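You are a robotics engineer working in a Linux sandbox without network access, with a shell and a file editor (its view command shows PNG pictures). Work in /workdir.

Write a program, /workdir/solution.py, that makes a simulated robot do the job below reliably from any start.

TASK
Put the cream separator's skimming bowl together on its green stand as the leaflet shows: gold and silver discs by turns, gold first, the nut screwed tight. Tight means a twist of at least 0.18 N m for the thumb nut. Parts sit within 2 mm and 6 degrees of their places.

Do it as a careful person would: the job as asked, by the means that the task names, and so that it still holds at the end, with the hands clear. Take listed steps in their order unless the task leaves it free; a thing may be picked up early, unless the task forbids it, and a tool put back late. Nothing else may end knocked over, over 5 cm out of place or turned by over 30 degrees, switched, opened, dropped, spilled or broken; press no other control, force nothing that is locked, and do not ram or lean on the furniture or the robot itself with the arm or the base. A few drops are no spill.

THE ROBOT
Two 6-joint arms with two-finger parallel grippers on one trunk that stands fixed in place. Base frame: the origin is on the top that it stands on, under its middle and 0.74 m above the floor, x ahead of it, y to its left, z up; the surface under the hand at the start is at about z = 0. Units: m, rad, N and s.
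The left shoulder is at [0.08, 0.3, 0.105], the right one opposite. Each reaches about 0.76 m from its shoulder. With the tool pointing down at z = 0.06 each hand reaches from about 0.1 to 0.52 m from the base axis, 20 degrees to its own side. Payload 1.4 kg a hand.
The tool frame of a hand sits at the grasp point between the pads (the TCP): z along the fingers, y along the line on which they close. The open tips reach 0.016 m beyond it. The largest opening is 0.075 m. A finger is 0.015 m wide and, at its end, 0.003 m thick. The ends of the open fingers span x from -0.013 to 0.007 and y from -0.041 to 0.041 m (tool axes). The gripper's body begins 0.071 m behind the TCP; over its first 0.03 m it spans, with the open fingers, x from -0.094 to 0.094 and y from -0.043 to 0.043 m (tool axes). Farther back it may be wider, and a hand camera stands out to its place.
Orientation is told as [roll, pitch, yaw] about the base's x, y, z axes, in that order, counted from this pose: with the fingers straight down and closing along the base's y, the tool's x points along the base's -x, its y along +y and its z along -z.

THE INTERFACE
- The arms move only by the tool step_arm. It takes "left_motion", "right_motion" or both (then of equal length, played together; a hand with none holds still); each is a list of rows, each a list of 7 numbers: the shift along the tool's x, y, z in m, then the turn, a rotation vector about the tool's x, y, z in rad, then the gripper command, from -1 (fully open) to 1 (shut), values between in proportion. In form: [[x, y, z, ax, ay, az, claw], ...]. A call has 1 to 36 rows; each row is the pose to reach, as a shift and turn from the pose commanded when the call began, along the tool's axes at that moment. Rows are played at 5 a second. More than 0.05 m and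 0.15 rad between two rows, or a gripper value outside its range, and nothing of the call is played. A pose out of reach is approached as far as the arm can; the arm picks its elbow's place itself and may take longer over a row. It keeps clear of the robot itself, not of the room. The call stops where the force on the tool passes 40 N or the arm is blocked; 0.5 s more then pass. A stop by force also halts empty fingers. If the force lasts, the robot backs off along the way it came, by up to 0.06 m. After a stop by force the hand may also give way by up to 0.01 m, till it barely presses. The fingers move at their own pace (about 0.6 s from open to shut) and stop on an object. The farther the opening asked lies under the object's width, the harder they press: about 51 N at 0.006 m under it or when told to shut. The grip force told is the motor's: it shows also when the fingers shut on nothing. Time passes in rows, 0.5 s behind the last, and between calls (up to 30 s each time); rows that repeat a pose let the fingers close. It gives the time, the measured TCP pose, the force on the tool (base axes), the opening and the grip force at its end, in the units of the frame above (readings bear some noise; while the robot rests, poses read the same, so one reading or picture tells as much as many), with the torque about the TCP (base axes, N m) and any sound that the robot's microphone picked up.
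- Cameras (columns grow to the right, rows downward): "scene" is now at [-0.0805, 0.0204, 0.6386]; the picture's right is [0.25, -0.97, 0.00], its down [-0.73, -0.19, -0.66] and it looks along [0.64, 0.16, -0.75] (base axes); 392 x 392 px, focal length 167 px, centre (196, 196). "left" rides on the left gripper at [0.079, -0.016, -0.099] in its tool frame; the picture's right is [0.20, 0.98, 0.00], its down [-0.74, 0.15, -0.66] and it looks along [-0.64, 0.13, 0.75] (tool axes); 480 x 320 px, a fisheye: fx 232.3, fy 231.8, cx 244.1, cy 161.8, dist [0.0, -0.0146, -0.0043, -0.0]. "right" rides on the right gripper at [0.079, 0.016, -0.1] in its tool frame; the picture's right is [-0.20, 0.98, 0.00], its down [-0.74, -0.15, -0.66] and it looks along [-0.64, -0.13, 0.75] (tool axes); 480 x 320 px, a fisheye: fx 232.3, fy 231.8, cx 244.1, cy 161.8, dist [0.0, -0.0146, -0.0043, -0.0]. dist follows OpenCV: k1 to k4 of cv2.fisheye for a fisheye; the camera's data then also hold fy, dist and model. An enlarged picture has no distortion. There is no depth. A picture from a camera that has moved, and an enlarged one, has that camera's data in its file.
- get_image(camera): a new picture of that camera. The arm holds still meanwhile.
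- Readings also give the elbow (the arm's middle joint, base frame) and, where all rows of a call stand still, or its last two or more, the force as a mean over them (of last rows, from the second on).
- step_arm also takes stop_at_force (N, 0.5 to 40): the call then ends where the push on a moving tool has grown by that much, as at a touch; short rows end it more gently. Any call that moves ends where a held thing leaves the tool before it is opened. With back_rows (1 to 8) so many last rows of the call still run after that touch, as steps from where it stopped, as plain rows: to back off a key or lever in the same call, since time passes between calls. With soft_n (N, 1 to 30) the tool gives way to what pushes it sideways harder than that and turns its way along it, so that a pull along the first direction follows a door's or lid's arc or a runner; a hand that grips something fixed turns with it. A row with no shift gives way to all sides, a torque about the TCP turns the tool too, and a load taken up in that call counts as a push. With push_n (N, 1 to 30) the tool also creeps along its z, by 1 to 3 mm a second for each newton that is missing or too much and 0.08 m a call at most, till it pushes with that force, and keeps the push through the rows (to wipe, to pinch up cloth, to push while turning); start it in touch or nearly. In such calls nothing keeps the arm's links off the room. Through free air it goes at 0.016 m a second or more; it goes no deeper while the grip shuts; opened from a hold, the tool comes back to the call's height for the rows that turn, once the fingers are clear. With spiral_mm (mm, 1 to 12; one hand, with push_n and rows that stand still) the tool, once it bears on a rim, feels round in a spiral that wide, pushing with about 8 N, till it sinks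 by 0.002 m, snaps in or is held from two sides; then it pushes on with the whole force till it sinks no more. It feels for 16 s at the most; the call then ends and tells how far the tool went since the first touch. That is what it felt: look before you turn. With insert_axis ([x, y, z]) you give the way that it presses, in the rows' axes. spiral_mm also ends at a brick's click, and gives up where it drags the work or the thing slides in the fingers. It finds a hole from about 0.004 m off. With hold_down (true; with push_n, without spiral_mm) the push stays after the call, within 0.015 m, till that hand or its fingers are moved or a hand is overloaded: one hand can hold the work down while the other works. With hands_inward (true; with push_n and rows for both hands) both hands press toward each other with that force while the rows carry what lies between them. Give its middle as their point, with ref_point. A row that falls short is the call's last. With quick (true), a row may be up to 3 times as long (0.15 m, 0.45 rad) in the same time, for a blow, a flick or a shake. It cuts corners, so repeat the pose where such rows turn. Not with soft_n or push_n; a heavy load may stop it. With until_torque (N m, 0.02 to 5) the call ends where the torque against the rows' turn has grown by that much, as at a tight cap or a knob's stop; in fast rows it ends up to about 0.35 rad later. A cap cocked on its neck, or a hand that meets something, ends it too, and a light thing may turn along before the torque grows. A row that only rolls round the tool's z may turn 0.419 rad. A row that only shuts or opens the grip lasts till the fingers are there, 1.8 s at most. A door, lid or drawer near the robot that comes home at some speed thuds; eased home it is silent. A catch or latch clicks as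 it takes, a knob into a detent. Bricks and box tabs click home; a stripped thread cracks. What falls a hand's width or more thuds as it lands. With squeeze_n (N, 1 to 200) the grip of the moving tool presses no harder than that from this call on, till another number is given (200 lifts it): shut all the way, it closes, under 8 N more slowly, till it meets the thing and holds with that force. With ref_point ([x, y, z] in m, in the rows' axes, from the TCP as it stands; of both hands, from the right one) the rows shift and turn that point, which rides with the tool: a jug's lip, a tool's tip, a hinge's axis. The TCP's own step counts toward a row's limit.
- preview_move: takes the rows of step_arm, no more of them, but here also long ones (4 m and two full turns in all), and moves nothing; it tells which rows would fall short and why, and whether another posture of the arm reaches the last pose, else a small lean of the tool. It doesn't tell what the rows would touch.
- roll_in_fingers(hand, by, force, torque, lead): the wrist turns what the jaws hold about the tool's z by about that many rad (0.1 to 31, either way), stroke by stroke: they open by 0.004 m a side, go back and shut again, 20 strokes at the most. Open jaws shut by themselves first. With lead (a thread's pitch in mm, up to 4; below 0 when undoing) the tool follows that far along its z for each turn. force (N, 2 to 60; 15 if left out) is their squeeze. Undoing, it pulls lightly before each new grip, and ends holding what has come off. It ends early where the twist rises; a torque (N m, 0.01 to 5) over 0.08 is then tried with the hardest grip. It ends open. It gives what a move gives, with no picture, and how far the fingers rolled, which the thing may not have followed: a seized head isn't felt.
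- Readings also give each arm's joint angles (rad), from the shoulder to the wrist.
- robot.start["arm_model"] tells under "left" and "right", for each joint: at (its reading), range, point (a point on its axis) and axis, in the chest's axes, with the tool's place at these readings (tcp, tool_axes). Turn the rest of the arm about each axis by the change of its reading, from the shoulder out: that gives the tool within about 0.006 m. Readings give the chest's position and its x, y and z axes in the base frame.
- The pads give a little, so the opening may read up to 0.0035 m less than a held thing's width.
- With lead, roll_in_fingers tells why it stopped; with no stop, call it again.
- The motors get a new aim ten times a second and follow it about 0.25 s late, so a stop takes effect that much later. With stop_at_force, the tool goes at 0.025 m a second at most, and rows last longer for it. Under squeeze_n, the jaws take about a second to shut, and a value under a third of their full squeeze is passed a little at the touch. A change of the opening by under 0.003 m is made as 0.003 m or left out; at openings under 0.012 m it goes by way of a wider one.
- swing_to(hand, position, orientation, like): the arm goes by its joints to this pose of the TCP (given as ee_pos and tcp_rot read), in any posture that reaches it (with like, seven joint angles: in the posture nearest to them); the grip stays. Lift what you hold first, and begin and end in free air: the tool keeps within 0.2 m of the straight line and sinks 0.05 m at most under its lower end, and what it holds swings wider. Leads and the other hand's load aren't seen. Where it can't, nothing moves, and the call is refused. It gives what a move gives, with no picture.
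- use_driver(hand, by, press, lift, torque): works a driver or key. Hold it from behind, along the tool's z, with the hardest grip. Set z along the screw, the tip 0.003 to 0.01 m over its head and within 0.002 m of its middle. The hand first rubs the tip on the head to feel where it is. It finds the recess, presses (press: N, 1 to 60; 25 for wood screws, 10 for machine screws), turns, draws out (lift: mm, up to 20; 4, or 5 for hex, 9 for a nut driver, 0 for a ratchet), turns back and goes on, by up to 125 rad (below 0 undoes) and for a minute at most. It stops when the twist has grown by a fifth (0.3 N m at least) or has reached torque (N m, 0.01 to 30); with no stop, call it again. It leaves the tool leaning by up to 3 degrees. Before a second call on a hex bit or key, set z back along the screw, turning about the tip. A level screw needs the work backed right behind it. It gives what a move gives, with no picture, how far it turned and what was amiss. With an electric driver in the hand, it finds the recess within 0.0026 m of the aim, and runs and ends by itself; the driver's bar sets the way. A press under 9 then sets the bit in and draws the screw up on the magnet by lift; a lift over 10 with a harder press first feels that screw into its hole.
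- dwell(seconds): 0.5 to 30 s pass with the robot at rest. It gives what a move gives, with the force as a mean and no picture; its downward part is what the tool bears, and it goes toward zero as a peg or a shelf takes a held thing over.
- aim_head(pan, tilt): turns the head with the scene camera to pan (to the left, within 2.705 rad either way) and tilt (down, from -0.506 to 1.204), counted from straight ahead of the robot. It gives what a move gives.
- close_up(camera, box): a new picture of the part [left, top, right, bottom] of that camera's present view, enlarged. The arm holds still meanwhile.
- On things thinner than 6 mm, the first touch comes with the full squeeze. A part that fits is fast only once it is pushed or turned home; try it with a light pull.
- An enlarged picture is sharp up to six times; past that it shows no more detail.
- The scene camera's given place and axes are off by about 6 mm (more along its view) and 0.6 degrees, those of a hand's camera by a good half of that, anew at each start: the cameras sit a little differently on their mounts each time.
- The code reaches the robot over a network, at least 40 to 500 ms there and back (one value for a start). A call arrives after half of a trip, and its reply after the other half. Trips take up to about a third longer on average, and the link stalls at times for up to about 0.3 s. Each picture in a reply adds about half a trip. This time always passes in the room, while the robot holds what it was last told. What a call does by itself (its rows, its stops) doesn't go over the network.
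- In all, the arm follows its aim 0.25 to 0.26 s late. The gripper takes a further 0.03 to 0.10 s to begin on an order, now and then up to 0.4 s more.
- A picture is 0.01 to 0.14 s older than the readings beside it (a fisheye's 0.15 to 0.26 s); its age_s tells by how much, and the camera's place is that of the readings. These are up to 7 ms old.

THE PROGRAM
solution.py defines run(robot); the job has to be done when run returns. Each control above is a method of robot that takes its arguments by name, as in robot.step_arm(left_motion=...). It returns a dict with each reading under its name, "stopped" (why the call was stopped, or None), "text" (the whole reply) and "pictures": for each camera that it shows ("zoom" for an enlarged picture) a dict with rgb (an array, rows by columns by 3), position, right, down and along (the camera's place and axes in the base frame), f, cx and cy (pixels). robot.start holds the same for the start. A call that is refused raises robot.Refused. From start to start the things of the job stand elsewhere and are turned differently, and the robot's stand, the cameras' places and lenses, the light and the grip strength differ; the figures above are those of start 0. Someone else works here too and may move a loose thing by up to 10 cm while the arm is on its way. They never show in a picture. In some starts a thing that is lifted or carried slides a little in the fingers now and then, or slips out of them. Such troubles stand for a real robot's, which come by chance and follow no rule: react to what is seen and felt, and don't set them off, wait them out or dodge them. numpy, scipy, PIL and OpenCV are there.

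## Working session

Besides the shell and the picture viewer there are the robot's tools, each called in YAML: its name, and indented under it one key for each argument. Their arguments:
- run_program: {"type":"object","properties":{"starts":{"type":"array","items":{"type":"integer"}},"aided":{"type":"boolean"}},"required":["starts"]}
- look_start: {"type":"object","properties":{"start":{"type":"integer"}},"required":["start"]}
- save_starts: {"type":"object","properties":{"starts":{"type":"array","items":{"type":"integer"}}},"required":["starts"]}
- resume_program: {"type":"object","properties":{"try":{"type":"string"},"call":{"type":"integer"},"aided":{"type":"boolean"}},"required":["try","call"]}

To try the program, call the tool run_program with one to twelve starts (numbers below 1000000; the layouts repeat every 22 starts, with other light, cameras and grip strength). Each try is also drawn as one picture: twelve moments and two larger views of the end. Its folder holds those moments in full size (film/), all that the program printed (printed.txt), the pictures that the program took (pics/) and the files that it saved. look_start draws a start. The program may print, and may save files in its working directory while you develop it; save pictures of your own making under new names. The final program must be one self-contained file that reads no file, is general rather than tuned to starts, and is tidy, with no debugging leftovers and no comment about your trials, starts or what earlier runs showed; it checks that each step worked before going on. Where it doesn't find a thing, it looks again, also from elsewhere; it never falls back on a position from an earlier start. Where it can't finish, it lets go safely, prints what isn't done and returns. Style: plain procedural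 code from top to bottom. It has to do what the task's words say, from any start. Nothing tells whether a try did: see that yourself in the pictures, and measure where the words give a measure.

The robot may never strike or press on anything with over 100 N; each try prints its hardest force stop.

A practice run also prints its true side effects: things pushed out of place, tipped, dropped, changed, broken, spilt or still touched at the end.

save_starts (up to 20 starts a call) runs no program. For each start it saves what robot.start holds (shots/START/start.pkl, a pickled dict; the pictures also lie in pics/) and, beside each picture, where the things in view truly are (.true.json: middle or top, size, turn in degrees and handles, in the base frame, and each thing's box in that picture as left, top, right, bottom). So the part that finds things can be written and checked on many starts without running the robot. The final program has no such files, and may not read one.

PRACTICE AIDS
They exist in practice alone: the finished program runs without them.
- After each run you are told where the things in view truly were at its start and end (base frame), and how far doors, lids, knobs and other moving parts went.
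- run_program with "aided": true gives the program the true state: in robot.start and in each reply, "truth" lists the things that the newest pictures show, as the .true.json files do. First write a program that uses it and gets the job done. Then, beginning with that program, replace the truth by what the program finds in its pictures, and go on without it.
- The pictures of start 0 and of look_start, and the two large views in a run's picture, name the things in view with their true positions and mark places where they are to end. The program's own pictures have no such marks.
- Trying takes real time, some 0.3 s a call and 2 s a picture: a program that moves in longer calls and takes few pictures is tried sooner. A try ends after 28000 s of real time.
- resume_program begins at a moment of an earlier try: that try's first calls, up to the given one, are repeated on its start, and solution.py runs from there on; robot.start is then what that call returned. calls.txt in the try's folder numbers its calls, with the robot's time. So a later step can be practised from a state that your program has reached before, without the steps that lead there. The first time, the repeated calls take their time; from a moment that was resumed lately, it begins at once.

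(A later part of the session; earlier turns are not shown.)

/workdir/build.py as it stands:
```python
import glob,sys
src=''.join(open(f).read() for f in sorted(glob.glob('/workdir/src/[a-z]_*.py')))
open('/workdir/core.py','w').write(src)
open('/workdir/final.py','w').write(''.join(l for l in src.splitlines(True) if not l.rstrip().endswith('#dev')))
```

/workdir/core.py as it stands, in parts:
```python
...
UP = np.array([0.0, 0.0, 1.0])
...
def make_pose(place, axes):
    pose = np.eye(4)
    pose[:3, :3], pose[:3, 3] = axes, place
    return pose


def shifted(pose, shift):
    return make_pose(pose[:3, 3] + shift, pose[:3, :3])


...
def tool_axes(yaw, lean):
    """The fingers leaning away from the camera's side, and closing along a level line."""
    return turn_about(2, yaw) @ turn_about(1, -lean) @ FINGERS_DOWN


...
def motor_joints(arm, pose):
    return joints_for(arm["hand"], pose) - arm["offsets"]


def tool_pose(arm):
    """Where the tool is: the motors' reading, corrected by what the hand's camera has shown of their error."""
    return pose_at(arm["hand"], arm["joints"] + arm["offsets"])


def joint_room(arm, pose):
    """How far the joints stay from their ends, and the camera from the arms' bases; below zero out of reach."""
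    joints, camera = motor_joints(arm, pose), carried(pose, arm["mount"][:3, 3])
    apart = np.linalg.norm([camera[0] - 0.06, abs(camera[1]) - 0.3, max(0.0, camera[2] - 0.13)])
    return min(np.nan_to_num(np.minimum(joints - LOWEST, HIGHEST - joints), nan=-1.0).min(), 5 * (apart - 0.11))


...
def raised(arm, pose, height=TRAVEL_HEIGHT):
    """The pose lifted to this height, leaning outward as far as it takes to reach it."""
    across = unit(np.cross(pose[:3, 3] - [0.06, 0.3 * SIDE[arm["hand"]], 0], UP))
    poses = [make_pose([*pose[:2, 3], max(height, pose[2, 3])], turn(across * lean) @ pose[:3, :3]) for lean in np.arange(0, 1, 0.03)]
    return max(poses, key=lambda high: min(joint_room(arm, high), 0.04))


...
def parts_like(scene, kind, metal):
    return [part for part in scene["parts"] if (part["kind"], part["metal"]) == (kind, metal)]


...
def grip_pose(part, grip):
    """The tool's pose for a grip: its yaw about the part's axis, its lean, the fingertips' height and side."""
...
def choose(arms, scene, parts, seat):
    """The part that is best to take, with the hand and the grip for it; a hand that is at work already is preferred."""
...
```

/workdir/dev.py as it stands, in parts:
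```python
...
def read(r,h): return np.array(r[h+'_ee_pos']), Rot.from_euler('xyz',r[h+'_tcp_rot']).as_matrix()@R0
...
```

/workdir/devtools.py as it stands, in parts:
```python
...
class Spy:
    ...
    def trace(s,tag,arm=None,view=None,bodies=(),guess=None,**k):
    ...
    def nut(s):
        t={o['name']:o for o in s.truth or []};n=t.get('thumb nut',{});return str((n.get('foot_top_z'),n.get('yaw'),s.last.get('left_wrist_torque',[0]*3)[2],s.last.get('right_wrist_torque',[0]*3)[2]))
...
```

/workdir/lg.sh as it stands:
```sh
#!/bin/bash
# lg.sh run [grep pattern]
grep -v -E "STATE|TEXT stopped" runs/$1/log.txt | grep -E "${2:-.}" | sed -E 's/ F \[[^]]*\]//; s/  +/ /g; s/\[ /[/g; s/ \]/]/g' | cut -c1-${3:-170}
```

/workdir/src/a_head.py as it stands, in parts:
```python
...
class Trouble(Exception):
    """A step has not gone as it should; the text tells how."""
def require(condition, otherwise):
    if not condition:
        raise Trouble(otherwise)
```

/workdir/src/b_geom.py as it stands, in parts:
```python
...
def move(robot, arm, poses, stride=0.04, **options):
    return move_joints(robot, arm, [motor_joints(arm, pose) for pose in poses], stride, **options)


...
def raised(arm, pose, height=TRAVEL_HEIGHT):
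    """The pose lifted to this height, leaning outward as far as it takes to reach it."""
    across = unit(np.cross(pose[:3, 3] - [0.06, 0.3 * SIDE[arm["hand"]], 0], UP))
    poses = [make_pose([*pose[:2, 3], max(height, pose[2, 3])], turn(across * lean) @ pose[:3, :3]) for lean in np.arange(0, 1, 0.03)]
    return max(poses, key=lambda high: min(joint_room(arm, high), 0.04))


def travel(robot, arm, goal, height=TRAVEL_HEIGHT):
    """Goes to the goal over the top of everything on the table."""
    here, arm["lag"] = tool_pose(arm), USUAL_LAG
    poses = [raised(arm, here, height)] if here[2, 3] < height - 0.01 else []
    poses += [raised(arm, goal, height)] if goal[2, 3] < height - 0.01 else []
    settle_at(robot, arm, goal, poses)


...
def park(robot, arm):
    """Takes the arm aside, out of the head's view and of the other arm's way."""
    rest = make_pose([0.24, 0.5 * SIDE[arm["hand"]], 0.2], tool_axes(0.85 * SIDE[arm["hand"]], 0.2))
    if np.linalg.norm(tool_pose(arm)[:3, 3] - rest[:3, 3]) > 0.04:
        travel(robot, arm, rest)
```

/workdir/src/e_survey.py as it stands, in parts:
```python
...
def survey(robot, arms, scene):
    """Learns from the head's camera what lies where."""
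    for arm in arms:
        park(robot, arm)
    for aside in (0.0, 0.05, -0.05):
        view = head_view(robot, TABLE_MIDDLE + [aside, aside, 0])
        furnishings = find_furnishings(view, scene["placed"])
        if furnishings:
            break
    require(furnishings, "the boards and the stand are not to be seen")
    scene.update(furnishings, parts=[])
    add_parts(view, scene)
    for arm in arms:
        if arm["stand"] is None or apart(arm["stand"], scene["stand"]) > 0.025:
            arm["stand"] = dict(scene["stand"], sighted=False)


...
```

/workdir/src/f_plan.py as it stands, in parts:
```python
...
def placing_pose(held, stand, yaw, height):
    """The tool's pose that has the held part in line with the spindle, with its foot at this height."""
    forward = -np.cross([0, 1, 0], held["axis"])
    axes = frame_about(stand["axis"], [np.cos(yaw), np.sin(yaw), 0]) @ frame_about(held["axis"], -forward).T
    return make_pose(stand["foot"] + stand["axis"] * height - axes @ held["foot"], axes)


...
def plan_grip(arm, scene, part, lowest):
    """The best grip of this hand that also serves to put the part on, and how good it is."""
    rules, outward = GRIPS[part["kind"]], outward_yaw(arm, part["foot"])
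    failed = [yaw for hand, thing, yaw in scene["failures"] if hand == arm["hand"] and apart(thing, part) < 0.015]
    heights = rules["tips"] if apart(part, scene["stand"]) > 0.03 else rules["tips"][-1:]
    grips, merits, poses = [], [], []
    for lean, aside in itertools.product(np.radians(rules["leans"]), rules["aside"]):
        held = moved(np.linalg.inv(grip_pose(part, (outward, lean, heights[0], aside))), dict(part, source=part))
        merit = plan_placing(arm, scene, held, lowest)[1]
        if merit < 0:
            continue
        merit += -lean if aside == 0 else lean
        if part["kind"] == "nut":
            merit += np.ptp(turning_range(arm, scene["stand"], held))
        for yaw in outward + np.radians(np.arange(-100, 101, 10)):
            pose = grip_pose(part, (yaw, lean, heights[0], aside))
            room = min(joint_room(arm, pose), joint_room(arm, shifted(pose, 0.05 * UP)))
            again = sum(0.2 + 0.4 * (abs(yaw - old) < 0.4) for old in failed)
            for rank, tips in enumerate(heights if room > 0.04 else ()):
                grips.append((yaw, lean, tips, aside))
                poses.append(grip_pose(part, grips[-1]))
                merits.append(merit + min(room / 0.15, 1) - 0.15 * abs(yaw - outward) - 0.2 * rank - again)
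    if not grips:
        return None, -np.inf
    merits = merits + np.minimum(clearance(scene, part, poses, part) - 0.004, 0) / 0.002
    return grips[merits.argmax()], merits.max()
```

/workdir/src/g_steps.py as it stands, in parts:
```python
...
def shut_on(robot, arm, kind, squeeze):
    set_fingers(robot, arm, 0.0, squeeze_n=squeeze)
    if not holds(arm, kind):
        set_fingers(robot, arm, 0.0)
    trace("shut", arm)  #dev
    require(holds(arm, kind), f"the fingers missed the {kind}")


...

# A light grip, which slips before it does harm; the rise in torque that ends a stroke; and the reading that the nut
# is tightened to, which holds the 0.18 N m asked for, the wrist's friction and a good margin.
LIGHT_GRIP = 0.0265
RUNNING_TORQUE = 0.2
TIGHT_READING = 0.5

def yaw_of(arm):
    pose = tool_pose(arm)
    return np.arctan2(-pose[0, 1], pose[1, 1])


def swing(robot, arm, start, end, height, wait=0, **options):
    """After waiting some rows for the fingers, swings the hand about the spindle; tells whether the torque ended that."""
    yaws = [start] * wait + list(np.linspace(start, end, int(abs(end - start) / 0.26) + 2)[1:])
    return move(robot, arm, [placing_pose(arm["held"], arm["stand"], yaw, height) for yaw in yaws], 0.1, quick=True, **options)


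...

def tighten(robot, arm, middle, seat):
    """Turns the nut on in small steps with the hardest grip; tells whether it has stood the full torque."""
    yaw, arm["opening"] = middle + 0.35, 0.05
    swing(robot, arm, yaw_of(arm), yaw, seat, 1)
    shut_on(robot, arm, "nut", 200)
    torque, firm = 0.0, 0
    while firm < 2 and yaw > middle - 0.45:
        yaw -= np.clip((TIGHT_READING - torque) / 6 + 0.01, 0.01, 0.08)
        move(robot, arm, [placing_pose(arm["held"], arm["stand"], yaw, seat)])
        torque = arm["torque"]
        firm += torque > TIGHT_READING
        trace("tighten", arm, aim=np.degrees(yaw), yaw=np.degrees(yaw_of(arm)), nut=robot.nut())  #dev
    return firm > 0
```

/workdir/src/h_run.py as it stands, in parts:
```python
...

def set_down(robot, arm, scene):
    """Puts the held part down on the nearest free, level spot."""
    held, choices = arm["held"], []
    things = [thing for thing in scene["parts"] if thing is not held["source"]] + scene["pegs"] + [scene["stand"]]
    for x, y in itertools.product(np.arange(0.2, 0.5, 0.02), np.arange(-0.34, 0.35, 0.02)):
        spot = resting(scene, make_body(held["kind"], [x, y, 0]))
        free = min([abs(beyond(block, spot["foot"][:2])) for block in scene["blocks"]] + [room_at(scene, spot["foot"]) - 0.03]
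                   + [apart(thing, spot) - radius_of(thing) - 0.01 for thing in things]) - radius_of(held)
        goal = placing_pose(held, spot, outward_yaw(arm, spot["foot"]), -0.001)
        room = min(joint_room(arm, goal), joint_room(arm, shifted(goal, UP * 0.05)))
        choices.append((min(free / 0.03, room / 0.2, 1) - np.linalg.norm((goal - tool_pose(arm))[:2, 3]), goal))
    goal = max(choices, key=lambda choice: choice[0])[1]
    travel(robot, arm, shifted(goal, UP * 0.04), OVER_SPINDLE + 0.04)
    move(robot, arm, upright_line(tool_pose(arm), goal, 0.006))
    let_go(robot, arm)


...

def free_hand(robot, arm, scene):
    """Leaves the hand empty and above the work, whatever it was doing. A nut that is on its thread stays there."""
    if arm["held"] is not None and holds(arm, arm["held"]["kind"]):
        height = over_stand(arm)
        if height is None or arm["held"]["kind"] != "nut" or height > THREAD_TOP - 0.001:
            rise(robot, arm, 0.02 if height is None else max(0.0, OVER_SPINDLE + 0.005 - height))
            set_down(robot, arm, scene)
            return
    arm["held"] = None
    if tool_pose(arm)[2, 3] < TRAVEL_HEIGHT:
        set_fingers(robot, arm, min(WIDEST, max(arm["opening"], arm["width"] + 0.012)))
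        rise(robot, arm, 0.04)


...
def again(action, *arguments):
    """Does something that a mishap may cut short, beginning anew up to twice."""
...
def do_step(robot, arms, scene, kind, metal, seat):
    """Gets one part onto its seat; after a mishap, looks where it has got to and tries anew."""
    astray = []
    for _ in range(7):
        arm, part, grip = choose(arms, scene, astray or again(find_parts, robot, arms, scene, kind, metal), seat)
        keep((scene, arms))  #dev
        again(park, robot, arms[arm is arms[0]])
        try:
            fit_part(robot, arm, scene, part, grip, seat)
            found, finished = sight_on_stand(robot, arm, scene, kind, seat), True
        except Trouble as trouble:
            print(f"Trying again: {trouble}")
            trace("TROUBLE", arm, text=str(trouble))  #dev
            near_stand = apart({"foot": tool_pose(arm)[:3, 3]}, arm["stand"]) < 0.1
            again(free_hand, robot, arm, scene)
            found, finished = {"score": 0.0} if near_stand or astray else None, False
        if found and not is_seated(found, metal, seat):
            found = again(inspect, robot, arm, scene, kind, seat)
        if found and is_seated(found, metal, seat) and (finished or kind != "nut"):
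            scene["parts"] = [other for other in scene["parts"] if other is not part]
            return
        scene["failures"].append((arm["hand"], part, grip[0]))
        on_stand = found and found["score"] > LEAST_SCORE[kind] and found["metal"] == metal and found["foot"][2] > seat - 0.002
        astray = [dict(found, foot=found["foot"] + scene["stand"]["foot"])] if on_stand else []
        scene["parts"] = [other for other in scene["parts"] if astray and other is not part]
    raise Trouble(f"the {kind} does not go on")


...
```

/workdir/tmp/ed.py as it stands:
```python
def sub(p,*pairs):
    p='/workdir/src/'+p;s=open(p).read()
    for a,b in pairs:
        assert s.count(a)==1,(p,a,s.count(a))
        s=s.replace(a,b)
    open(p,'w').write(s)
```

```bash
cd /workdir; ./lg.sh 021_start40 "." 170 | awk '/on stand . ring/{f=1} /sight . distributor/{if(f){print;exit}} f'; echo ...; ./lg.sh 021_start40 "^\[(19[0-9]) " 170; echo == 48;  ./lg.sh 021_start48 "." 160 | awk '/kind nut/{f=1} f' | grep -v "tighten" | cut -c1-150; echo == 51; ./lg.sh 021_start51 "^\[(14[0-7]|15[0-9]) " 170
```

```text
[36 68.5] v12 on stand L ring 0.73 stand 0.82 foot [1. -0.6 -0.4] tilt [0.2 -0.2] metal None
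[36 68.5] PART L w14.9 g0 lag [-1.1 0.7 1.8] kind distributor None foot [392.3 -194.8 8.] tilt 0.0 grip [-56.1 35. 18. 0.] merit 1.9
[36 68.5] TROUBLE L w14.9 g0 lag [-1.1 0.7 1.8] text a pose was out of reach
[40 74.8] v13 on stand L distributor 0.39 stand 0.75 foot [-0. 0. -1.4] tilt [-0.5 -0.2] metal None
[48 83.0] v14 parts divider 0.89 nut 0.86 disc 0.79 disc 0.78 disc 0.77 disc 0.77 disc 0.76 hood 0.75 disc 0.74 disc 0.74 disc 0.69 distributor 0.63 stand 0.00
[48 83.0] PART R w75.0 g0 lag [0.8 -1.1 0.4] kind distributor None foot [394.3 -195.7 8.] tilt 0.0 grip [17.3 30. 18. 0.] merit 1.9
[50 95.5] v15 sight R distributor 0.79 d [-2.9 6.7 0.8] ax [-0.8 -1.1]
...
[190 326.2] lowered L w53.1 g18 lag [2.7 -1.3 -0.3] err [-0.8 -0.2 0.7]
[193 328.6] v63 on stand L disc 0.79 stand 0.72 foot [1. 0.1 0.1] tilt [0.1 -0.4] metal silver
[193 328.6] PART R w31.3 g0 lag [1.2 -0.8 0.6] kind divider None foot [472.3 -125.2 18.] tilt 0.0 grip [33. 30. 16. 0.] merit 1.7
[194 333.5] REACH ['left hand out of reach, approached as far as the arm can: row 18 (row 18: joint 4 at its end (1 is at the shoulder); short by 0.012 m and 0.052 rad)']
[194 333.5] TROUBLE text in park: a pose was out of reach
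[196 338.4] v64 sight R divider 0.91 d [-1.5 -2. -0.6] ax [-0.3 -0.1]
[198 341.7] v65 sight R divider 0.87 d [-0.2 -0.1 -0.2] ax [-0.3 -0.2]
[198 341.7] miss R w45.3 g0 lag [0.8 0.9 -0.6] miss [-0.5 0.3]
[199 343.3] down R w45.3 g0 lag [1.2 0.4 -0.6] err [-0.1 0.4 -0.2 3.8 -2.2 0.9]
== 48
[219 479.6] PART R w72.7 g0 lag [-0.8 -0.7 1.7] kind nut None foot [346.9 -300.2 8.] tilt 0.0 grip [-0. 30. 3. 0.] merit 4.4
[221 485.9] v75 sight R nut 0.81 d [-4.8 -0.3 1.9] ax [0.7 -0.2]
[223 489.9] v76 sight R nut 0.74 d [-0.8 -0.2 -0.1] ax [0.7 0.1]
[223 489.9] miss R w44.7 g0 lag [1.7 0.2 0.1] miss [-0.6 0.7]
[224 492.4] down R w44.7 g0 lag [2.1 0. -0.5] err [0. -0.1 -1. 0.8 0.4 -1.8]
[225 494.6] shut R w29.4 g16 lag [1.9 -0.1 -0.4]
[228 501.5] v77 both R nut 0.80 stand 0.81 d [-1.3 -1.4 -1.7] ax [0.2 -0.4]
[228 501.5] line up R w29.3 g16 lag [1.2 1.7 2.] miss [2.2 2.9 129.6] tilt [-0.5 -0.2] foot [2.7 0.1 22.9]
[230 504.9] v78 both R nut 0.83 stand 0.81 d [-0.4 0.8 -0.] ax [0.2 -0.3]
[230 504.9] line up R w29.3 g16 lag [0.8 1.6 1.8] miss [6.000e-01 -1.000e-01 1.278e+02] tilt [-0. 0.] foot [2.8 0.1 22.9]
[232 507.6] v79 on stand R nut 0.81 stand 0.77 foot [-0.3 0.4 0.5] tilt [-0.3 0.2] metal None
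[235 518.1] stroke R w28.7 g13 lag [2.6 3.2 0.6] height 117.3 yaw -21.6 nut ([0.117, 0.131], 114.0, 0.02, 0.05)
[237 525.2] stroke R w29.3 g16 lag [2.5 3.3 0.5] height 116.6 yaw -21.5 nut ([0.117, 0.131], -25.0, -0.03, 0.06)
[239 532.6] stroke R w28.7 g13 lag [2.3 3. 0.9] height 116.0 yaw -21.6 nut ([0.116, 0.13], -156.0, 0.02, 0.05)
[240 532.6] v80 on stand R nut 0.81 stand 0.78 foot [0.3 0.5 -0.] tilt [-0.5 0.5] metal None
[242 540.5] stroke R w29.3 g16 lag [2.9 2.9 1.9] height 115.2 yaw -21.7 nut ([0.115, 0.129], 64.0, 0.02, 0.08)
[244 547.5] stroke R w28.7 g13 lag [1.3 3.5 0.1] height 114.6 yaw -21.7 nut ([0.115, 0.129], -68.0, 0.04, 0.04)
[246 554.5] stroke R w29.3 g16 lag [2.6 2.9 1.7] height 113.9 yaw -21.8 nut ([0.114, 0.128], 153.0, 0.05, 0.1)
[248 562.0] stroke R w29.1 g16 lag [2.2 3.2 -0.1] height 113.2 yaw -21.4 nut ([0.113, 0.127], 16.0, 0.03, 0.06)
[250 569.2] stroke R w28.9 g14 lag [3.1 3.1 1.8] height 112.5 yaw -21.5 nut ([0.113, 0.127], -124.0, 0.0, 0.11)
[251 569.2] v81 on stand R nut 0.82 stand 0.79 foot [0.3 0.5 0.1] tilt [-0.5 0.5] metal None
[253 577.8] stroke R w29.3 g16 lag [2.3 3.2 0.2] height 111.9 yaw -21.4 nut ([0.112, 0.126], 98.0, -0.01, 0.1)
[255 585.0] stroke R w28.9 g13 lag [3. 3. 1.9] height 111.2 yaw -21.8 nut ([0.111, 0.125], -36.0, 0.02, 0.06)
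[257 592.8] stroke R w29.3 g16 lag [2.9 2.9 0.3] height 110.6 yaw -21.7 nut ([0.111, 0.125], -176.0, 0.02, 0.07)
[259 599.7] stroke R w29.1 g15 lag [1.6 3.4 -0.7] height 109.9 yaw -21.5 nut ([0.11, 0.124], 47.0, 0.05, 0.06)
[261 607.9] stroke R w28.7 g14 lag [3.2 2.8 -0.] height 109.2 yaw -23.2 nut ([0.109, 0.123], -96.0, 0.02, -0.07)
[262 607.9] v82 on stand R nut 0.75 stand 0.79 foot [0.2 0.3 0.] tilt [-0.3 0.7] metal None
[264 615.9] stroke R w29.3 g21 lag [2.8 2.9 2.3] height 108.5 yaw -21.5 nut ([0.109, 0.123], 125.0, 0.01, 0.11)
[266 623.1] stroke R w29.0 g16 lag [3.5 2.7 1.5] height 108.0 yaw -21.9 nut ([0.108, 0.122], -11.0, 0.01, 0.06)
[267 623.1] v83 on stand R nut 0.78 stand 0.79 foot [0.3 0.5 -0.1] tilt [-0.7 0.3] metal None
[269 628.1] shut R w28.3 g54 lag [-0.3 -0.7 -2.1]
[284 653.4] TROUBLE R w26.7 g2 lag [10.7 1.1 0.8] text the nut is not between the fingers
[288 660.6] v84 on stand R nut 0.73 stand 0.75 foot [-0.2 0.5 -0.1] tilt [0.4 0.4] metal None
[288 660.6] PART L w64.0 g0 lag [1.8 0.9 0.6] kind nut None foot [356.9 27.5 107.9] tilt 0.5 grip [-42.5 25. 3. 0.] merit 4.7
[291 673.0] v85 sight L nut 0.70 d [-2.5 1.1 1.8] ax [0.2 0.]
[293 677.1] v86 sight L nut 0.72 d [-0.7 0. -0.] ax [-0.1 0.1]
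[293 677.1] miss L w45.0 g0 lag [2. -1.1 1.8] miss [0. 0.2]
[294 679.4] down L w45.0 g0 lag [1.7 -1.4 0.9] err [-0.1 0.2 -0.6 -1.9 1.1 0.3]
[295 682.2] shut L w29.0 g17 lag [1.4 -0.7 0.2]
[297 687.1] STOPPED stopped in row 5 (left hand): the torque grew by the amount asked; the commanded pose is now the measured one
[297 687.1] stroke L w29.1 g17 lag [-0. 0. -0.] height 108.0 yaw 5.9 nut ([0.108, 0.122], -63.0, -0.08, 0.0)
[298 687.1] v87 on stand L nut 0.74 stand 0.74 foot [-0.2 0.5 -0.2] tilt [0.3 0.1] metal None
[300 691.9] shut L w28.1 g54 lag [0. -1.5 1.5]
[311 706.2] v88 on stand L nut 0.69 stand 0.70 foot [0.2 0.5 -0.4] tilt [-0.2 -0.] metal None
[312 712.1] cpu 81.8
== 51
[140 256.0] v46 on stand L disc 0.75 stand 0.72 foot [-0.4 1.2 0.5] tilt [0.1 -0.8] metal silver
[140 256.0] PART L w63.7 g0 lag [-0.8 -0.1 -1.4] kind disc gold foot [225.4 363.8 6.6] tilt 14.2 grip [111.1 35. 0. 0.] merit -0.4
[142 263.6] v47 sight L disc 0.77 d [4.8 0.9 1.9] ax [-12.7 2.8]
[144 267.1] v48 sight L disc 0.74 d [0.7 0.2 -0.] ax [-12.5 2.6]
[144 267.1] miss L w63.7 g0 lag [-0.4 -1.4 -1.2] miss [-0.2 -0.2]
[145 269.0] down L w63.4 g0 lag [2.3 -1.9 -3.4] err [-2.6 1.6 -1.8 -5.4 2.2 8.]
[146 270.7] shut L w52.5 g16 lag [4.3 -2.2 -2.9]
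[147 273.3] STOPPED stopped in row 4 (left hand): the held thing left the tool; the commanded pose is now the measured one
[147 273.3] TROUBLE L w21.6 g0 lag [0. 0. 0.] text stopped in row 4 (left hand): the held thing left the tool; the commanded pose is now the measured one
[157 281.2] v49 parts divider 0.86 nut 0.80 hood 0.75 disc 0.71 disc 0.64 stand 0.00
[157 281.2] PART L w33.3 g0 lag [1.4 0.6 -0.2] kind disc gold foot [220.4 368. 5.4] tilt 11.5 grip [103. 40. 0. 0.] merit -1.5
[159 293.4] v50 sight L disc 0.77 d [6. 1.5 3.1] ax [-10.4 2.6]
```

View /workdir/runs/021_start48/film.png

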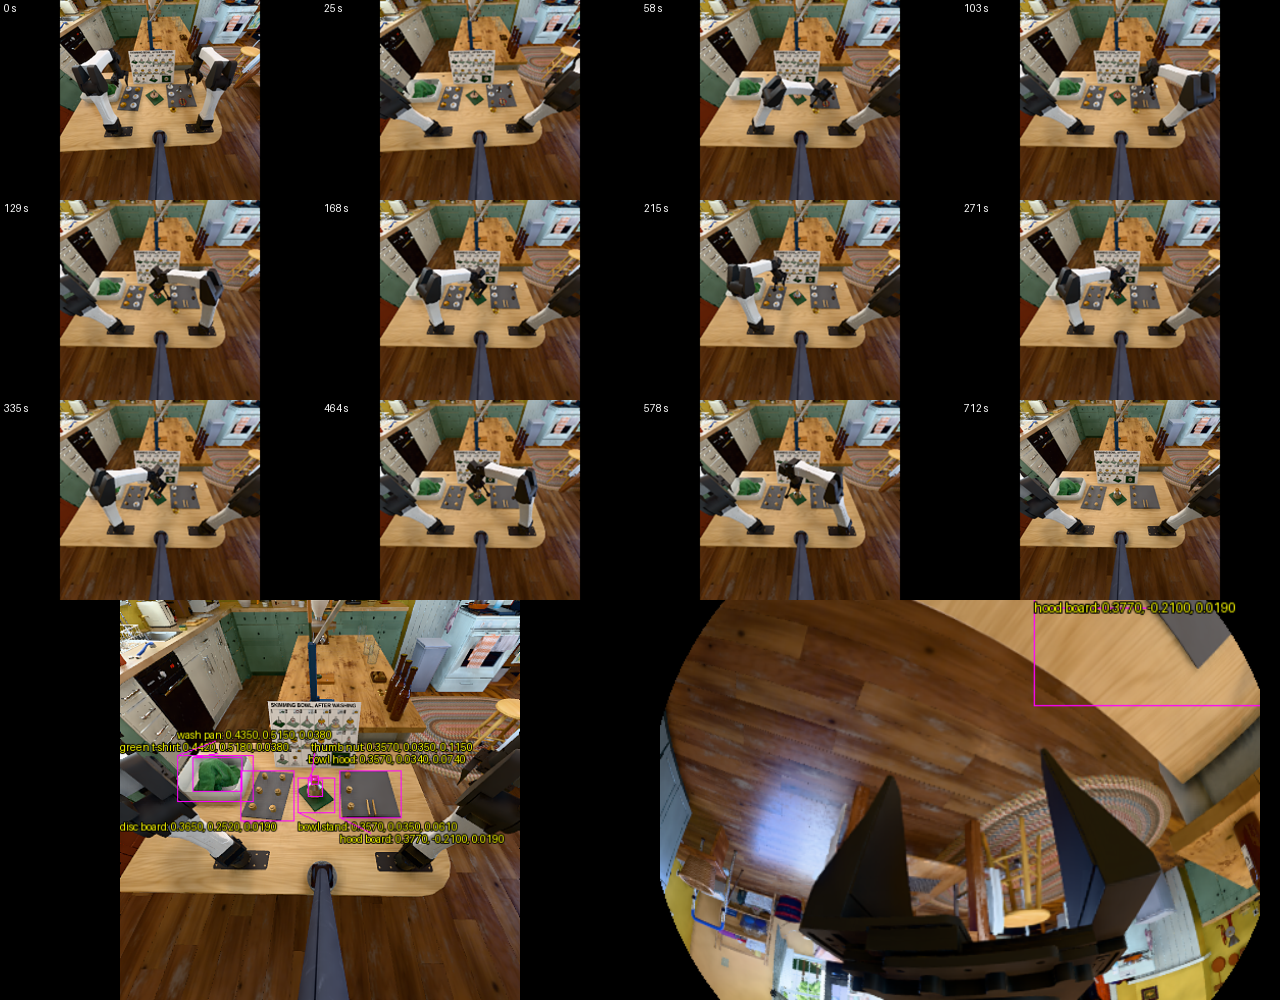

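```bash
cd /workdir; ./lg.sh 021_start48 "tighten" 150 | sed -n '9,14p'; cat > tmp/r5.py <<'E'
import sys; sys.path.insert(0,'/workdir')
from devtools import *
import core
core.trace=lambda *a,**k:0
scene,arms=pickle.load(open('runs/021_start40/state36.pkl','rb'))
arm,part,grip=choose(arms,scene,parts_like(scene,'distributor',None),.041)
print(arm['hand'],arm['offsets'].round(3),np.degrees(grip[:2]))
g=grip_pose(part,grip)
for h in (0,.012,.03,.05,.058):
    p=shifted(g,UP*h);r=raised(arm,p,0.);print(h,motor_joints(arm,p).round(2),round(joint_room(arm,p),3),motor_joints(arm,r).round(2),motor_joints(arm,shifted(r,.007*UP)).round(2))
r2=raised(arm,r,.16);print(motor_joints(arm,r2).round(2),joint_room(arm,r2))
scene,arms=pickle.load(open('runs/021_start40/state193.pkl','rb'));arm=arms[0]
rest = make_pose([0.24, 0.5 , 0.2], tool_axes(0.85, 0.2));print(arm['offsets'].round(3),motor_joints(arm,rest).round(2),motor_joints(arm,raised(arm,tool_pose(arm))).round(2))
E
python tmp/r5.py
```

```text
[278 640.6] tighten R w28.2 g54 lag [-0.9 0.4 -1.7] aim 31.6 yaw 32.4 nut ([0.108, 0.122], -44.0, 0.0, 0.2)
[279 642.0] tighten R w28.2 g54 lag [-0.9 0.5 -1.7] aim 28.2 yaw 29.1 nut ([0.108, 0.122], -47.0, 0.01, 0.23)
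[280 643.4] tighten R w28.2 g54 lag [-1. 0.5 -1.6] aim 25.0 yaw 25.9 nut ([0.108, 0.122], -50.0, 0.01, 0.3)
[281 644.8] tighten R w28.1 g54 lag [-1.1 0.6 -1.5] aim 22.5 yaw 23.6 nut ([0.108, 0.122], -52.0, 0.04, 0.33)
[282 646.2] tighten R w28.1 g54 lag [-1.2 0.9 -1.4] aim 20.3 yaw 21.6 nut ([0.108, 0.122], -54.0, 0.0, 0.31)
[301 693.3] tighten L w28.1 g54 lag [0.5 -1.2 1.5] aim -27.3 yaw -23.1 nut ([0.108, 0.122], -65.0, 0.39, 0.0)
left [-0.026  0.026 -0.039 -0.085  0.01   0.003] [-56.11389035  35.        ]
0 [-0.95  0.92  0.89  0.82 -0.01 -0.  ] 0.494 [-0.95  0.92  0.89  0.82 -0.01 -0.  ] [-0.95  0.92  0.86  0.85 -0.01 -0.  ]
0.012 [-0.95  0.92  0.84  0.87 -0.01 -0.  ] 0.44 [-0.95  0.92  0.84  0.87 -0.01 -0.  ] [-0.95  0.92  0.8   0.9  -0.01 -0.  ]
0.03 [-0.95  0.93  0.74  0.96 -0.01 -0.  ] 0.34 [-0.95  0.93  0.74  0.96 -0.01 -0.  ] [-0.95  0.94  0.69  0.99 -0.01 -0.  ]
0.05 [-0.95  0.98  0.58  1.07 -0.01 -0.  ] 0.179 [-0.95  0.98  0.58  1.07 -0.01 -0.  ] [-0.95  1.01  0.49  1.13 -0.01 -0.  ]
0.058 [-0.95  1.01  0.47  1.14 -0.01 -0.  ] 0.074 [-0.95  1.01  0.47  1.14 -0.01 -0.  ] [-0.95   nan   nan   nan -0.01 -0.  ]
[-0.95  0.89  0.52  1.1  -0.01 -0.  ] 0.11943751501088962
[-0.026  0.006 -0.016 -0.093 -0.009 -0.008] [ 0.86  0.01  1.51  1.53  0.01 -0.  ] [-0.59  0.46  1.14  1.19  0.02  0.02]
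```

```bash
cd /workdir; python - <<'E'
import sys;sys.path.insert(0,'/workdir/tmp')
from ed import sub
sub('b_geom.py',
('''    return max(poses, key=lambda high: min(joint_room(arm, high), 0.04))''',
 '''    return max(poses, key=lambda high: min(joint_room(arm, high), joint_room(arm, shifted(high, 0.008 * UP)), 0.04))'''),
('''        travel(robot, arm, rest)''','''        travel(robot, arm, raised(arm, rest))'''))
sub('f_plan.py',('joint_room(arm, shifted(pose, 0.05 * UP)))','joint_room(arm, shifted(pose, 0.06 * UP)))'))
s=open('/workdir/src/g_steps.py').read()
old=s[s.index('def tighten('):]
sub('g_steps.py',(old,'''def tighten(robot, arm, middle, seat):
    """Turns the nut on in small steps with the hardest grip, till it stands the full torque; False if it runs freely."""
    for _ in range(5):
        yaw, arm["opening"] = middle + 0.35, 0.05
        swing(robot, arm, yaw_of(arm), yaw, seat, 1)
        shut_on(robot, arm, "nut", 200)
        torque, firm = 0.0, 0
        while firm < 2 and yaw > middle - 0.45:
            yaw -= np.clip((TIGHT_READING - torque) / 6 + 0.01, 0.01, 0.08)
            move(robot, arm, [placing_pose(arm["held"], arm["stand"], yaw, seat)])
            torque = arm["torque"]
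            firm += torque > TIGHT_READING
            trace("tighten", arm, aim=np.degrees(yaw), yaw=np.degrees(yaw_of(arm)), nut=robot.nut())  #dev
        if firm or torque < FREE_READING:
            return firm > 0
    raise Trouble("the nut does not come tight")
'''),
('''# A light grip, which slips before it does harm; the rise in torque that ends a stroke; and the reading that the nut
# is tightened to, which holds the 0.18 N m asked for, the wrist's friction and a good margin.
LIGHT_GRIP = 0.0265
RUNNING_TORQUE = 0.2
''','''# A light grip, which slips before it does harm; the rise in torque that ends a stroke; the most that the wrist reads
# on a nut that runs freely; and the reading that the nut is tightened to: the 0.18 N m asked for, the wrist's friction
# and a good margin.
LIGHT_GRIP = 0.0265
RUNNING_TORQUE = 0.2
FREE_READING = 0.15
'''))
E
python build.py; python tmp/r5.py | tail -4; python tmp/pl.py | grep ":" ; for s in 25 40 51; do ./lg.sh 021_start$s "tighten|stroke" 150 | sed -E 's/.*(stroke|tighten).* g([0-9]+).*\], ([-0-9.]+), ([-0-9.]+), ([-0-9.]+)\)/\1 \3 \4 \5/' | sed 's/stroke/s/; s/tighten/T/' | tail -24 | tr '\n' '|'; echo; done
```

```text
0.05 [-0.95  0.8   0.95  0.8  -0.01 -0.  ] 0.547 [-0.95  0.8   0.95  0.8  -0.01 -0.  ] [-0.95  0.8   0.91  0.83 -0.01 -0.  ]
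0.058 [-0.95  0.8   0.91  0.83 -0.01 -0.  ] 0.507 [-0.95  0.8   0.91  0.83 -0.01 -0.  ] [-0.95  0.81  0.87  0.86 -0.01 -0.  ]
[-0.95  0.8   0.7   0.98 -0.01 -0.  ] 0.3037387938299574
[-0.026  0.006 -0.016 -0.093 -0.009 -0.008] [ 0.86  0.01  1.51  1.53  0.01 -0.  ] [-0.59  0.46  1.14  1.19  0.02  0.02]
3 stand [0.42 0.06] disc:l1.0/20
8 stand [0.38 0.04] disc:l0.1/35
9 stand [0.43 0.02] disc:l1.0/25
12 stand [0.39 0.01] disc:l0.7/25
18 stand [0.41 0.04] disc:l1.0/20
s -18.0 0.06 0.09|s -137.0 0.07 0.08|s 103.0 -0.01 0.04|s -16.0 0.08 0.06|s -136.0 0.04 0.05|s 104.0 0.03 -0.05|s -14.0 0.03 0.08|s -133.0 0.02 0.06|s 108.0 0.04 0.09|s -9.0 0.06 0.06|s -128.0 0.01 0.07|s 115.0 0.02 0.05|s 1.0 0.0 0.04|s -120.0 0.02 -0.07|s 122.0 0.03 0.1|s 19.0 0.02 0.19|T 18.0 0.02 0.38|T 17.0 0.01 0.43|T 16.0 0.0 0.45|T 15.0 0.02 0.43|T 14.0 0.02 0.45|T 13.0 0.02 0.53|T 12.0 0.02 0.49|T 12.0 0.04 0.53|
s -115.0 -0.01 -0.11|s 115.0 0.04 0.06|s -12.0 -0.01 0.07|s -140.0 0.01 0.08|s 89.0 0.03 0.08|s -37.0 0.01 -0.07|s -165.0 0.04 0.05|s 66.0 0.01 0.05|T 63.0 0.03 0.07|T 58.0 0.0 0.05|T 54.0 0.02 0.03|T 49.0 0.02 0.08|T 45.0 0.03 0.11|T 40.0 0.02 0.09|T 36.0 0.01 0.07|T 31.0 0.0 0.13|T 28.0 0.04 0.19|T 24.0 0.01 0.17|T 21.0 0.05 0.21|s -11.0 0.01 0.1|T -13.0 0.05 0.52|T -13.0 0.03 0.5|T -13.0 0.04 0.38|T -15.0 -0.01 0.52|
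s 10.0 0.06 -0.01|s -134.0 0.04 0.0|T -138.0 0.09 0.0|T -143.0 0.1 0.03|T -147.0 0.07 0.0|T -152.0 0.09 0.01|T -156.0 0.1 -0.03|T -160.0 0.07 0.05|T -165.0 0.08 0.01|T -170.0 0.07 -0.01|T -174.0 0.07 0.0|T -179.0 0.09 0.03|T 177.0 0.13 -0.02|s 140.0 -0.31 -0.01|T 136.0 0.44 0.02|T 135.0 0.38 0.02|T 134.0 0.49 0.0|T 133.0 0.46 -0.02|T 132.0 0.43 0.02|T 131.0 0.45 0.0|T 130.0 0.55 0.04|T 130.0 0.48 -0.02|T 129.0 0.45 0.03|T 129.0 0.55 -0.02|
```

View /workdir/runs/021_start51/film.png

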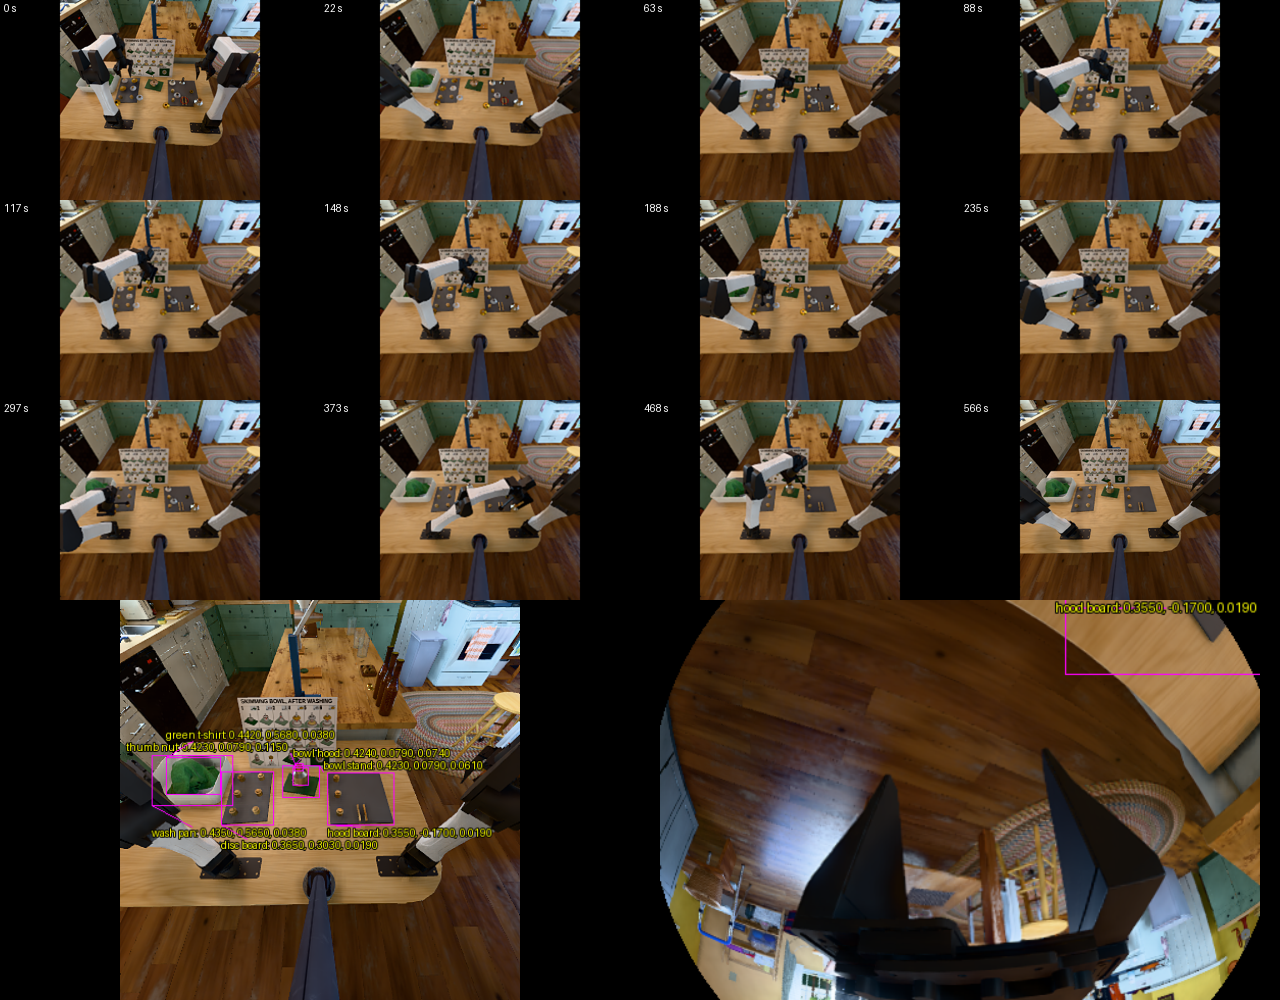

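```bash
cd /workdir; python - <<'E'
import re,glob,numpy as np
for f in sorted(glob.glob('runs/0(17|19|2*'.replace('(17|19|2*','[12]*')+'/log.txt')):
    if int(f[5:8])<17 or '018' in f: continue
    out=[];prev=None;kind=None;n=0
    for l in open(f):
        if 'PART' in l: prev=None;kind=re.search(r'kind (\w+)',l)[1]
        if 'line up' in l:
            n+=1
            g=lambda k:np.array(re.search(k+r' \[([^]]*)\]',l)[1].split(),float)
            foot,tilt=g('foot'),g('tilt')
            if prev is None and np.linalg.norm(tilt)>3.5: out.append(f'{l.split()[0]} {kind} tilt{tilt}')
            if prev is not None and np.linalg.norm(foot-prev)>1.2: out.append(f'{l.split()[0]} {kind} slid{(foot-prev).round(1)}')
            prev=foot
    print(f[5:-8],n,out)
E
python - <<'E'
import sys;sys.path.insert(0,'/workdir/tmp')
from ed import sub
sub('e_survey.py',('''    require(furnishings, "the boards and the stand are not to be seen")
    scene.update(furnishings, parts=[])''','''    scene.update(furnishings or {}, parts=[])
    require("stand" in scene, "the boards and the stand are not to be seen")'''))
sub('h_run.py',('def free_hand(robot, arm, scene):','def free_hand(robot, arms, arm, scene):'),
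('''            set_down(robot, arm, scene)
''','''            if not arm["stand"]["sighted"]:
                survey(robot, arms, scene)
            set_down(robot, arm, scene)
'''),
('''            again(free_hand, robot, arm, scene)
            found,''','''            again(free_hand, robot, arms, arm, scene)
            found,'''),
('''            again(free_hand, robot, arm, scene)
            again(park''','''            again(free_hand, robot, arms, arm, scene)
            again(park'''))
E
python build.py
```

```text
017_start1 31 []
017_start15 32 []
019_start30 32 []
019_start34 34 ['[26 ring slid[ 1.6  0.9 -2.5]', '[28 ring slid[-1.5 -0.9  2.6]']
020_start44 40 ['[30 ring slid[ 1.1  0.5 -1.5]']
020_start53 34 []
021_start25 29 ['[28 ring slid[-1.6 -0.9  2.3]']
021_start40 32 []
021_start48 32 ['[28 ring slid[ 0.7  0.5 -1.1]', '[30 ring slid[-0.9 -0.6  1.5]']
021_start51 29 []
```

```bash
cd /workdir; ls -la runs/*/log.pkl tmp/*.pkl | awk '{print $5, $9}' | tail -30; for r in 019_start34 021_start25 021_start48; do ./lg.sh $r "." 170 | awk '/kind distributor/{exit} /shut/{f=1} f'; done
```

```text
20364795 runs/008_start2/log.pkl
13459103 runs/009_start2/log.pkl
13460724 runs/009_start4/log.pkl
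23858826 runs/010_start2/log.pkl
11252773 runs/011_start2/log.pkl
7034880 runs/012_start2/log.pkl
7033228 runs/012_start7/log.pkl
2721309 runs/013_start1/log.pkl
2703110 runs/013_start10/log.pkl
2716795 runs/013_start11/log.pkl
2719030 runs/013_start12/log.pkl
2703244 runs/013_start15/log.pkl
20739978 runs/013_start2/log.pkl
2716769 runs/013_start4/log.pkl
2705489 runs/013_start5/log.pkl
2689660 runs/013_start6/log.pkl
2735187 runs/013_start8/log.pkl
2705376 runs/013_start9/log.pkl
14878869 runs/014_start12/log.pkl
15600626 runs/014_start9/log.pkl
36 runs/015_start2/log.pkl
176783 runs/016_start2/log.pkl
2230459 runs/018_start2/log.pkl
275419 tmp/cands.pkl
38285088 tmp/fits.pkl
38300397 tmp/fits2.pkl
38285339 tmp/fits3.pkl
457 tmp/mount.pkl
20988783 tmp/panos.pkl
10202892 tmp/scenes.pkl
[21 42.6] shut L w2.8 g15 lag [-2.6 -0.2 -1.5]
[24 48.0] v7 both L ring 0.59 stand 0.75 d [16.4 -2.3 -3.1] ax [0.5 -0.6]
[24 48.0] line up L w2.8 g15 lag [1.9 -2.3 2.7] miss [-14.3 1.4 143.5] tilt [0.3 0.1] foot [6. -29.4 18.6]
[26 51.0] v8 both L ring 0.59 stand 0.72 d [-1.2 1.1 -0.2] ax [0.5 -0.5]
[26 51.0] line up L w2.8 g15 lag [2.1 -2.7 2.] miss [-1.8 3.5 131.1] tilt [0.2 -0.1] foot [7.6 -28.5 16.1]
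[28 54.8] v9 both L ring 0.67 stand 0.80 d [-1. -1. -0.8] ax [0.2 -0.5]
[28 54.8] line up L w2.8 g15 lag [1.9 -1.2 0.3] miss [2.3 -2.5 54.8] tilt [-0.4 0.5] foot [6.1 -29.4 18.7]
[30 57.5] v10 both L ring 0.67 stand 0.79 d [0.3 1.1 0.2] ax [0.3 -0.2]
[30 57.5] line up L w2.8 g15 lag [1.1 -1.6 0.5] miss [0.4 -1.1 53.2] tilt [-0.2 0.] foot [6.1 -29.4 18.7]
[32 60.1] v11 both L ring 0.67 stand 0.80 d [-0.2 0.3 0.] ax [0.2 -0.2]
[32 60.1] line up L w2.8 g15 lag [1.5 -0.3 0.3] miss [-0. -1.4 53.4] tilt [-0.2 -0.] foot [6.1 -29.4 18.7]
[34 62.8] v12 both L ring 0.67 stand 0.79 d [-0. -0.1 0.] ax [0.2 -0.1]
[34 62.8] line up L w2.8 g15 lag [0.4 -0.7 -0.1] miss [1. -0.1 53.5] tilt [-0.1 0.1] foot [6.1 -29.4 18.8]
[35 65.1] lowered L w2.8 g15 lag [0.2 -1. -0.2] err [0.6 0.2 0.4]
[38 68.3] v13 on stand L ring 0.68 stand 0.77 foot [0.6 -1.3 -0.7] tilt [0.2 -0.3] metal None
[23 50.6] shut L w3.4 g17 lag [0.4 0.4 -2.]
[26 55.8] v8 both L ring 0.60 stand 0.81 d [15.9 -7.1 -1.2] ax [-0.7 0.8]
[26 55.8] line up L w3.4 g17 lag [1.5 -1. 2.2] miss [-12.9 5.2 143.4] tilt [1.2 -0.3] foot [6.5 -28.3 15.5]
[28 58.8] v9 both L ring 0.68 stand 0.82 d [0.7 -0.4 -1.3] ax [-0.2 0.6]
[28 58.8] line up L w3.4 g17 lag [2. -1.8 -0.4] miss [-1.000e-01 -2.900e+00 1.331e+02] tilt [-0.2 0.4] foot [4.9 -29.2 17.8]
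[30 61.8] v10 both L ring 0.73 stand 0.85 d [-0.3 -0.9 -0.1] ax [-0.2 0.5]
[30 61.8] line up L w3.4 g17 lag [1.9 -1.1 -0.3] miss [0.3 0.2 53.9] tilt [-0.1 -0.1] foot [4.9 -29.1 17.8]
[31 63.2] lowered L w3.4 g17 lag [0.5 -0.6 -1.2] err [1.3 -0.7 1.2]
[34 65.6] v11 on stand L ring 0.72 stand 0.87 foot [0.6 -0.8 -0.5] tilt [0.1 -0.4] metal None
[23 62.4] shut L w2.9 g22 lag [-0.5 -0.4 -2.9]
[26 68.3] v8 both L ring 0.61 stand 0.75 d [-4.1 9.2 -3.4] ax [0.1 -0.7]
[26 68.3] line up L w2.9 g22 lag [0.5 -2.5 1.3] miss [5.8 -7.5 146.1] tilt [-0.1 0.4] foot [6.5 -29.3 17.7]
[28 72.2] v9 both L ring 0.59 stand 0.73 d [-0.5 0.2 0.3] ax [0.1 -0.5]
[28 72.2] line up L w2.9 g22 lag [0.6 -2. 2.3] miss [-0.3 1.9 129.1] tilt [0.1 0.] foot [7.2 -28.8 16.6]
[30 77.2] v10 both L ring 0.63 stand 0.77 d [-1.1 -0.4 -1.] ax [-0. -0.3]
[30 77.2] line up L w2.9 g21 lag [1.5 -1.3 -0.3] miss [1.4 -1.6 55.7] tilt [-0.5 0.3] foot [6.3 -29.4 18.1]
[32 80.0] v11 both L ring 0.62 stand 0.76 d [-0.1 0.8 -0.6] ax [0.1 -0.2]
[32 80.0] line up L w2.9 g22 lag [1. -2.3 0.6] miss [0.4 -0.3 53.6] tilt [0.1 0.3] foot [6.3 -29.4 18.2]
[33 83.5] lowered L w2.9 g22 lag [0. 0.2 -1.3] err [1.1 -2.3 1.8]
[36 86.7] v12 on stand L ring 0.67 stand 0.73 foot [1. -0.7 -0.8] tilt [0.2 -0.2] metal None
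```

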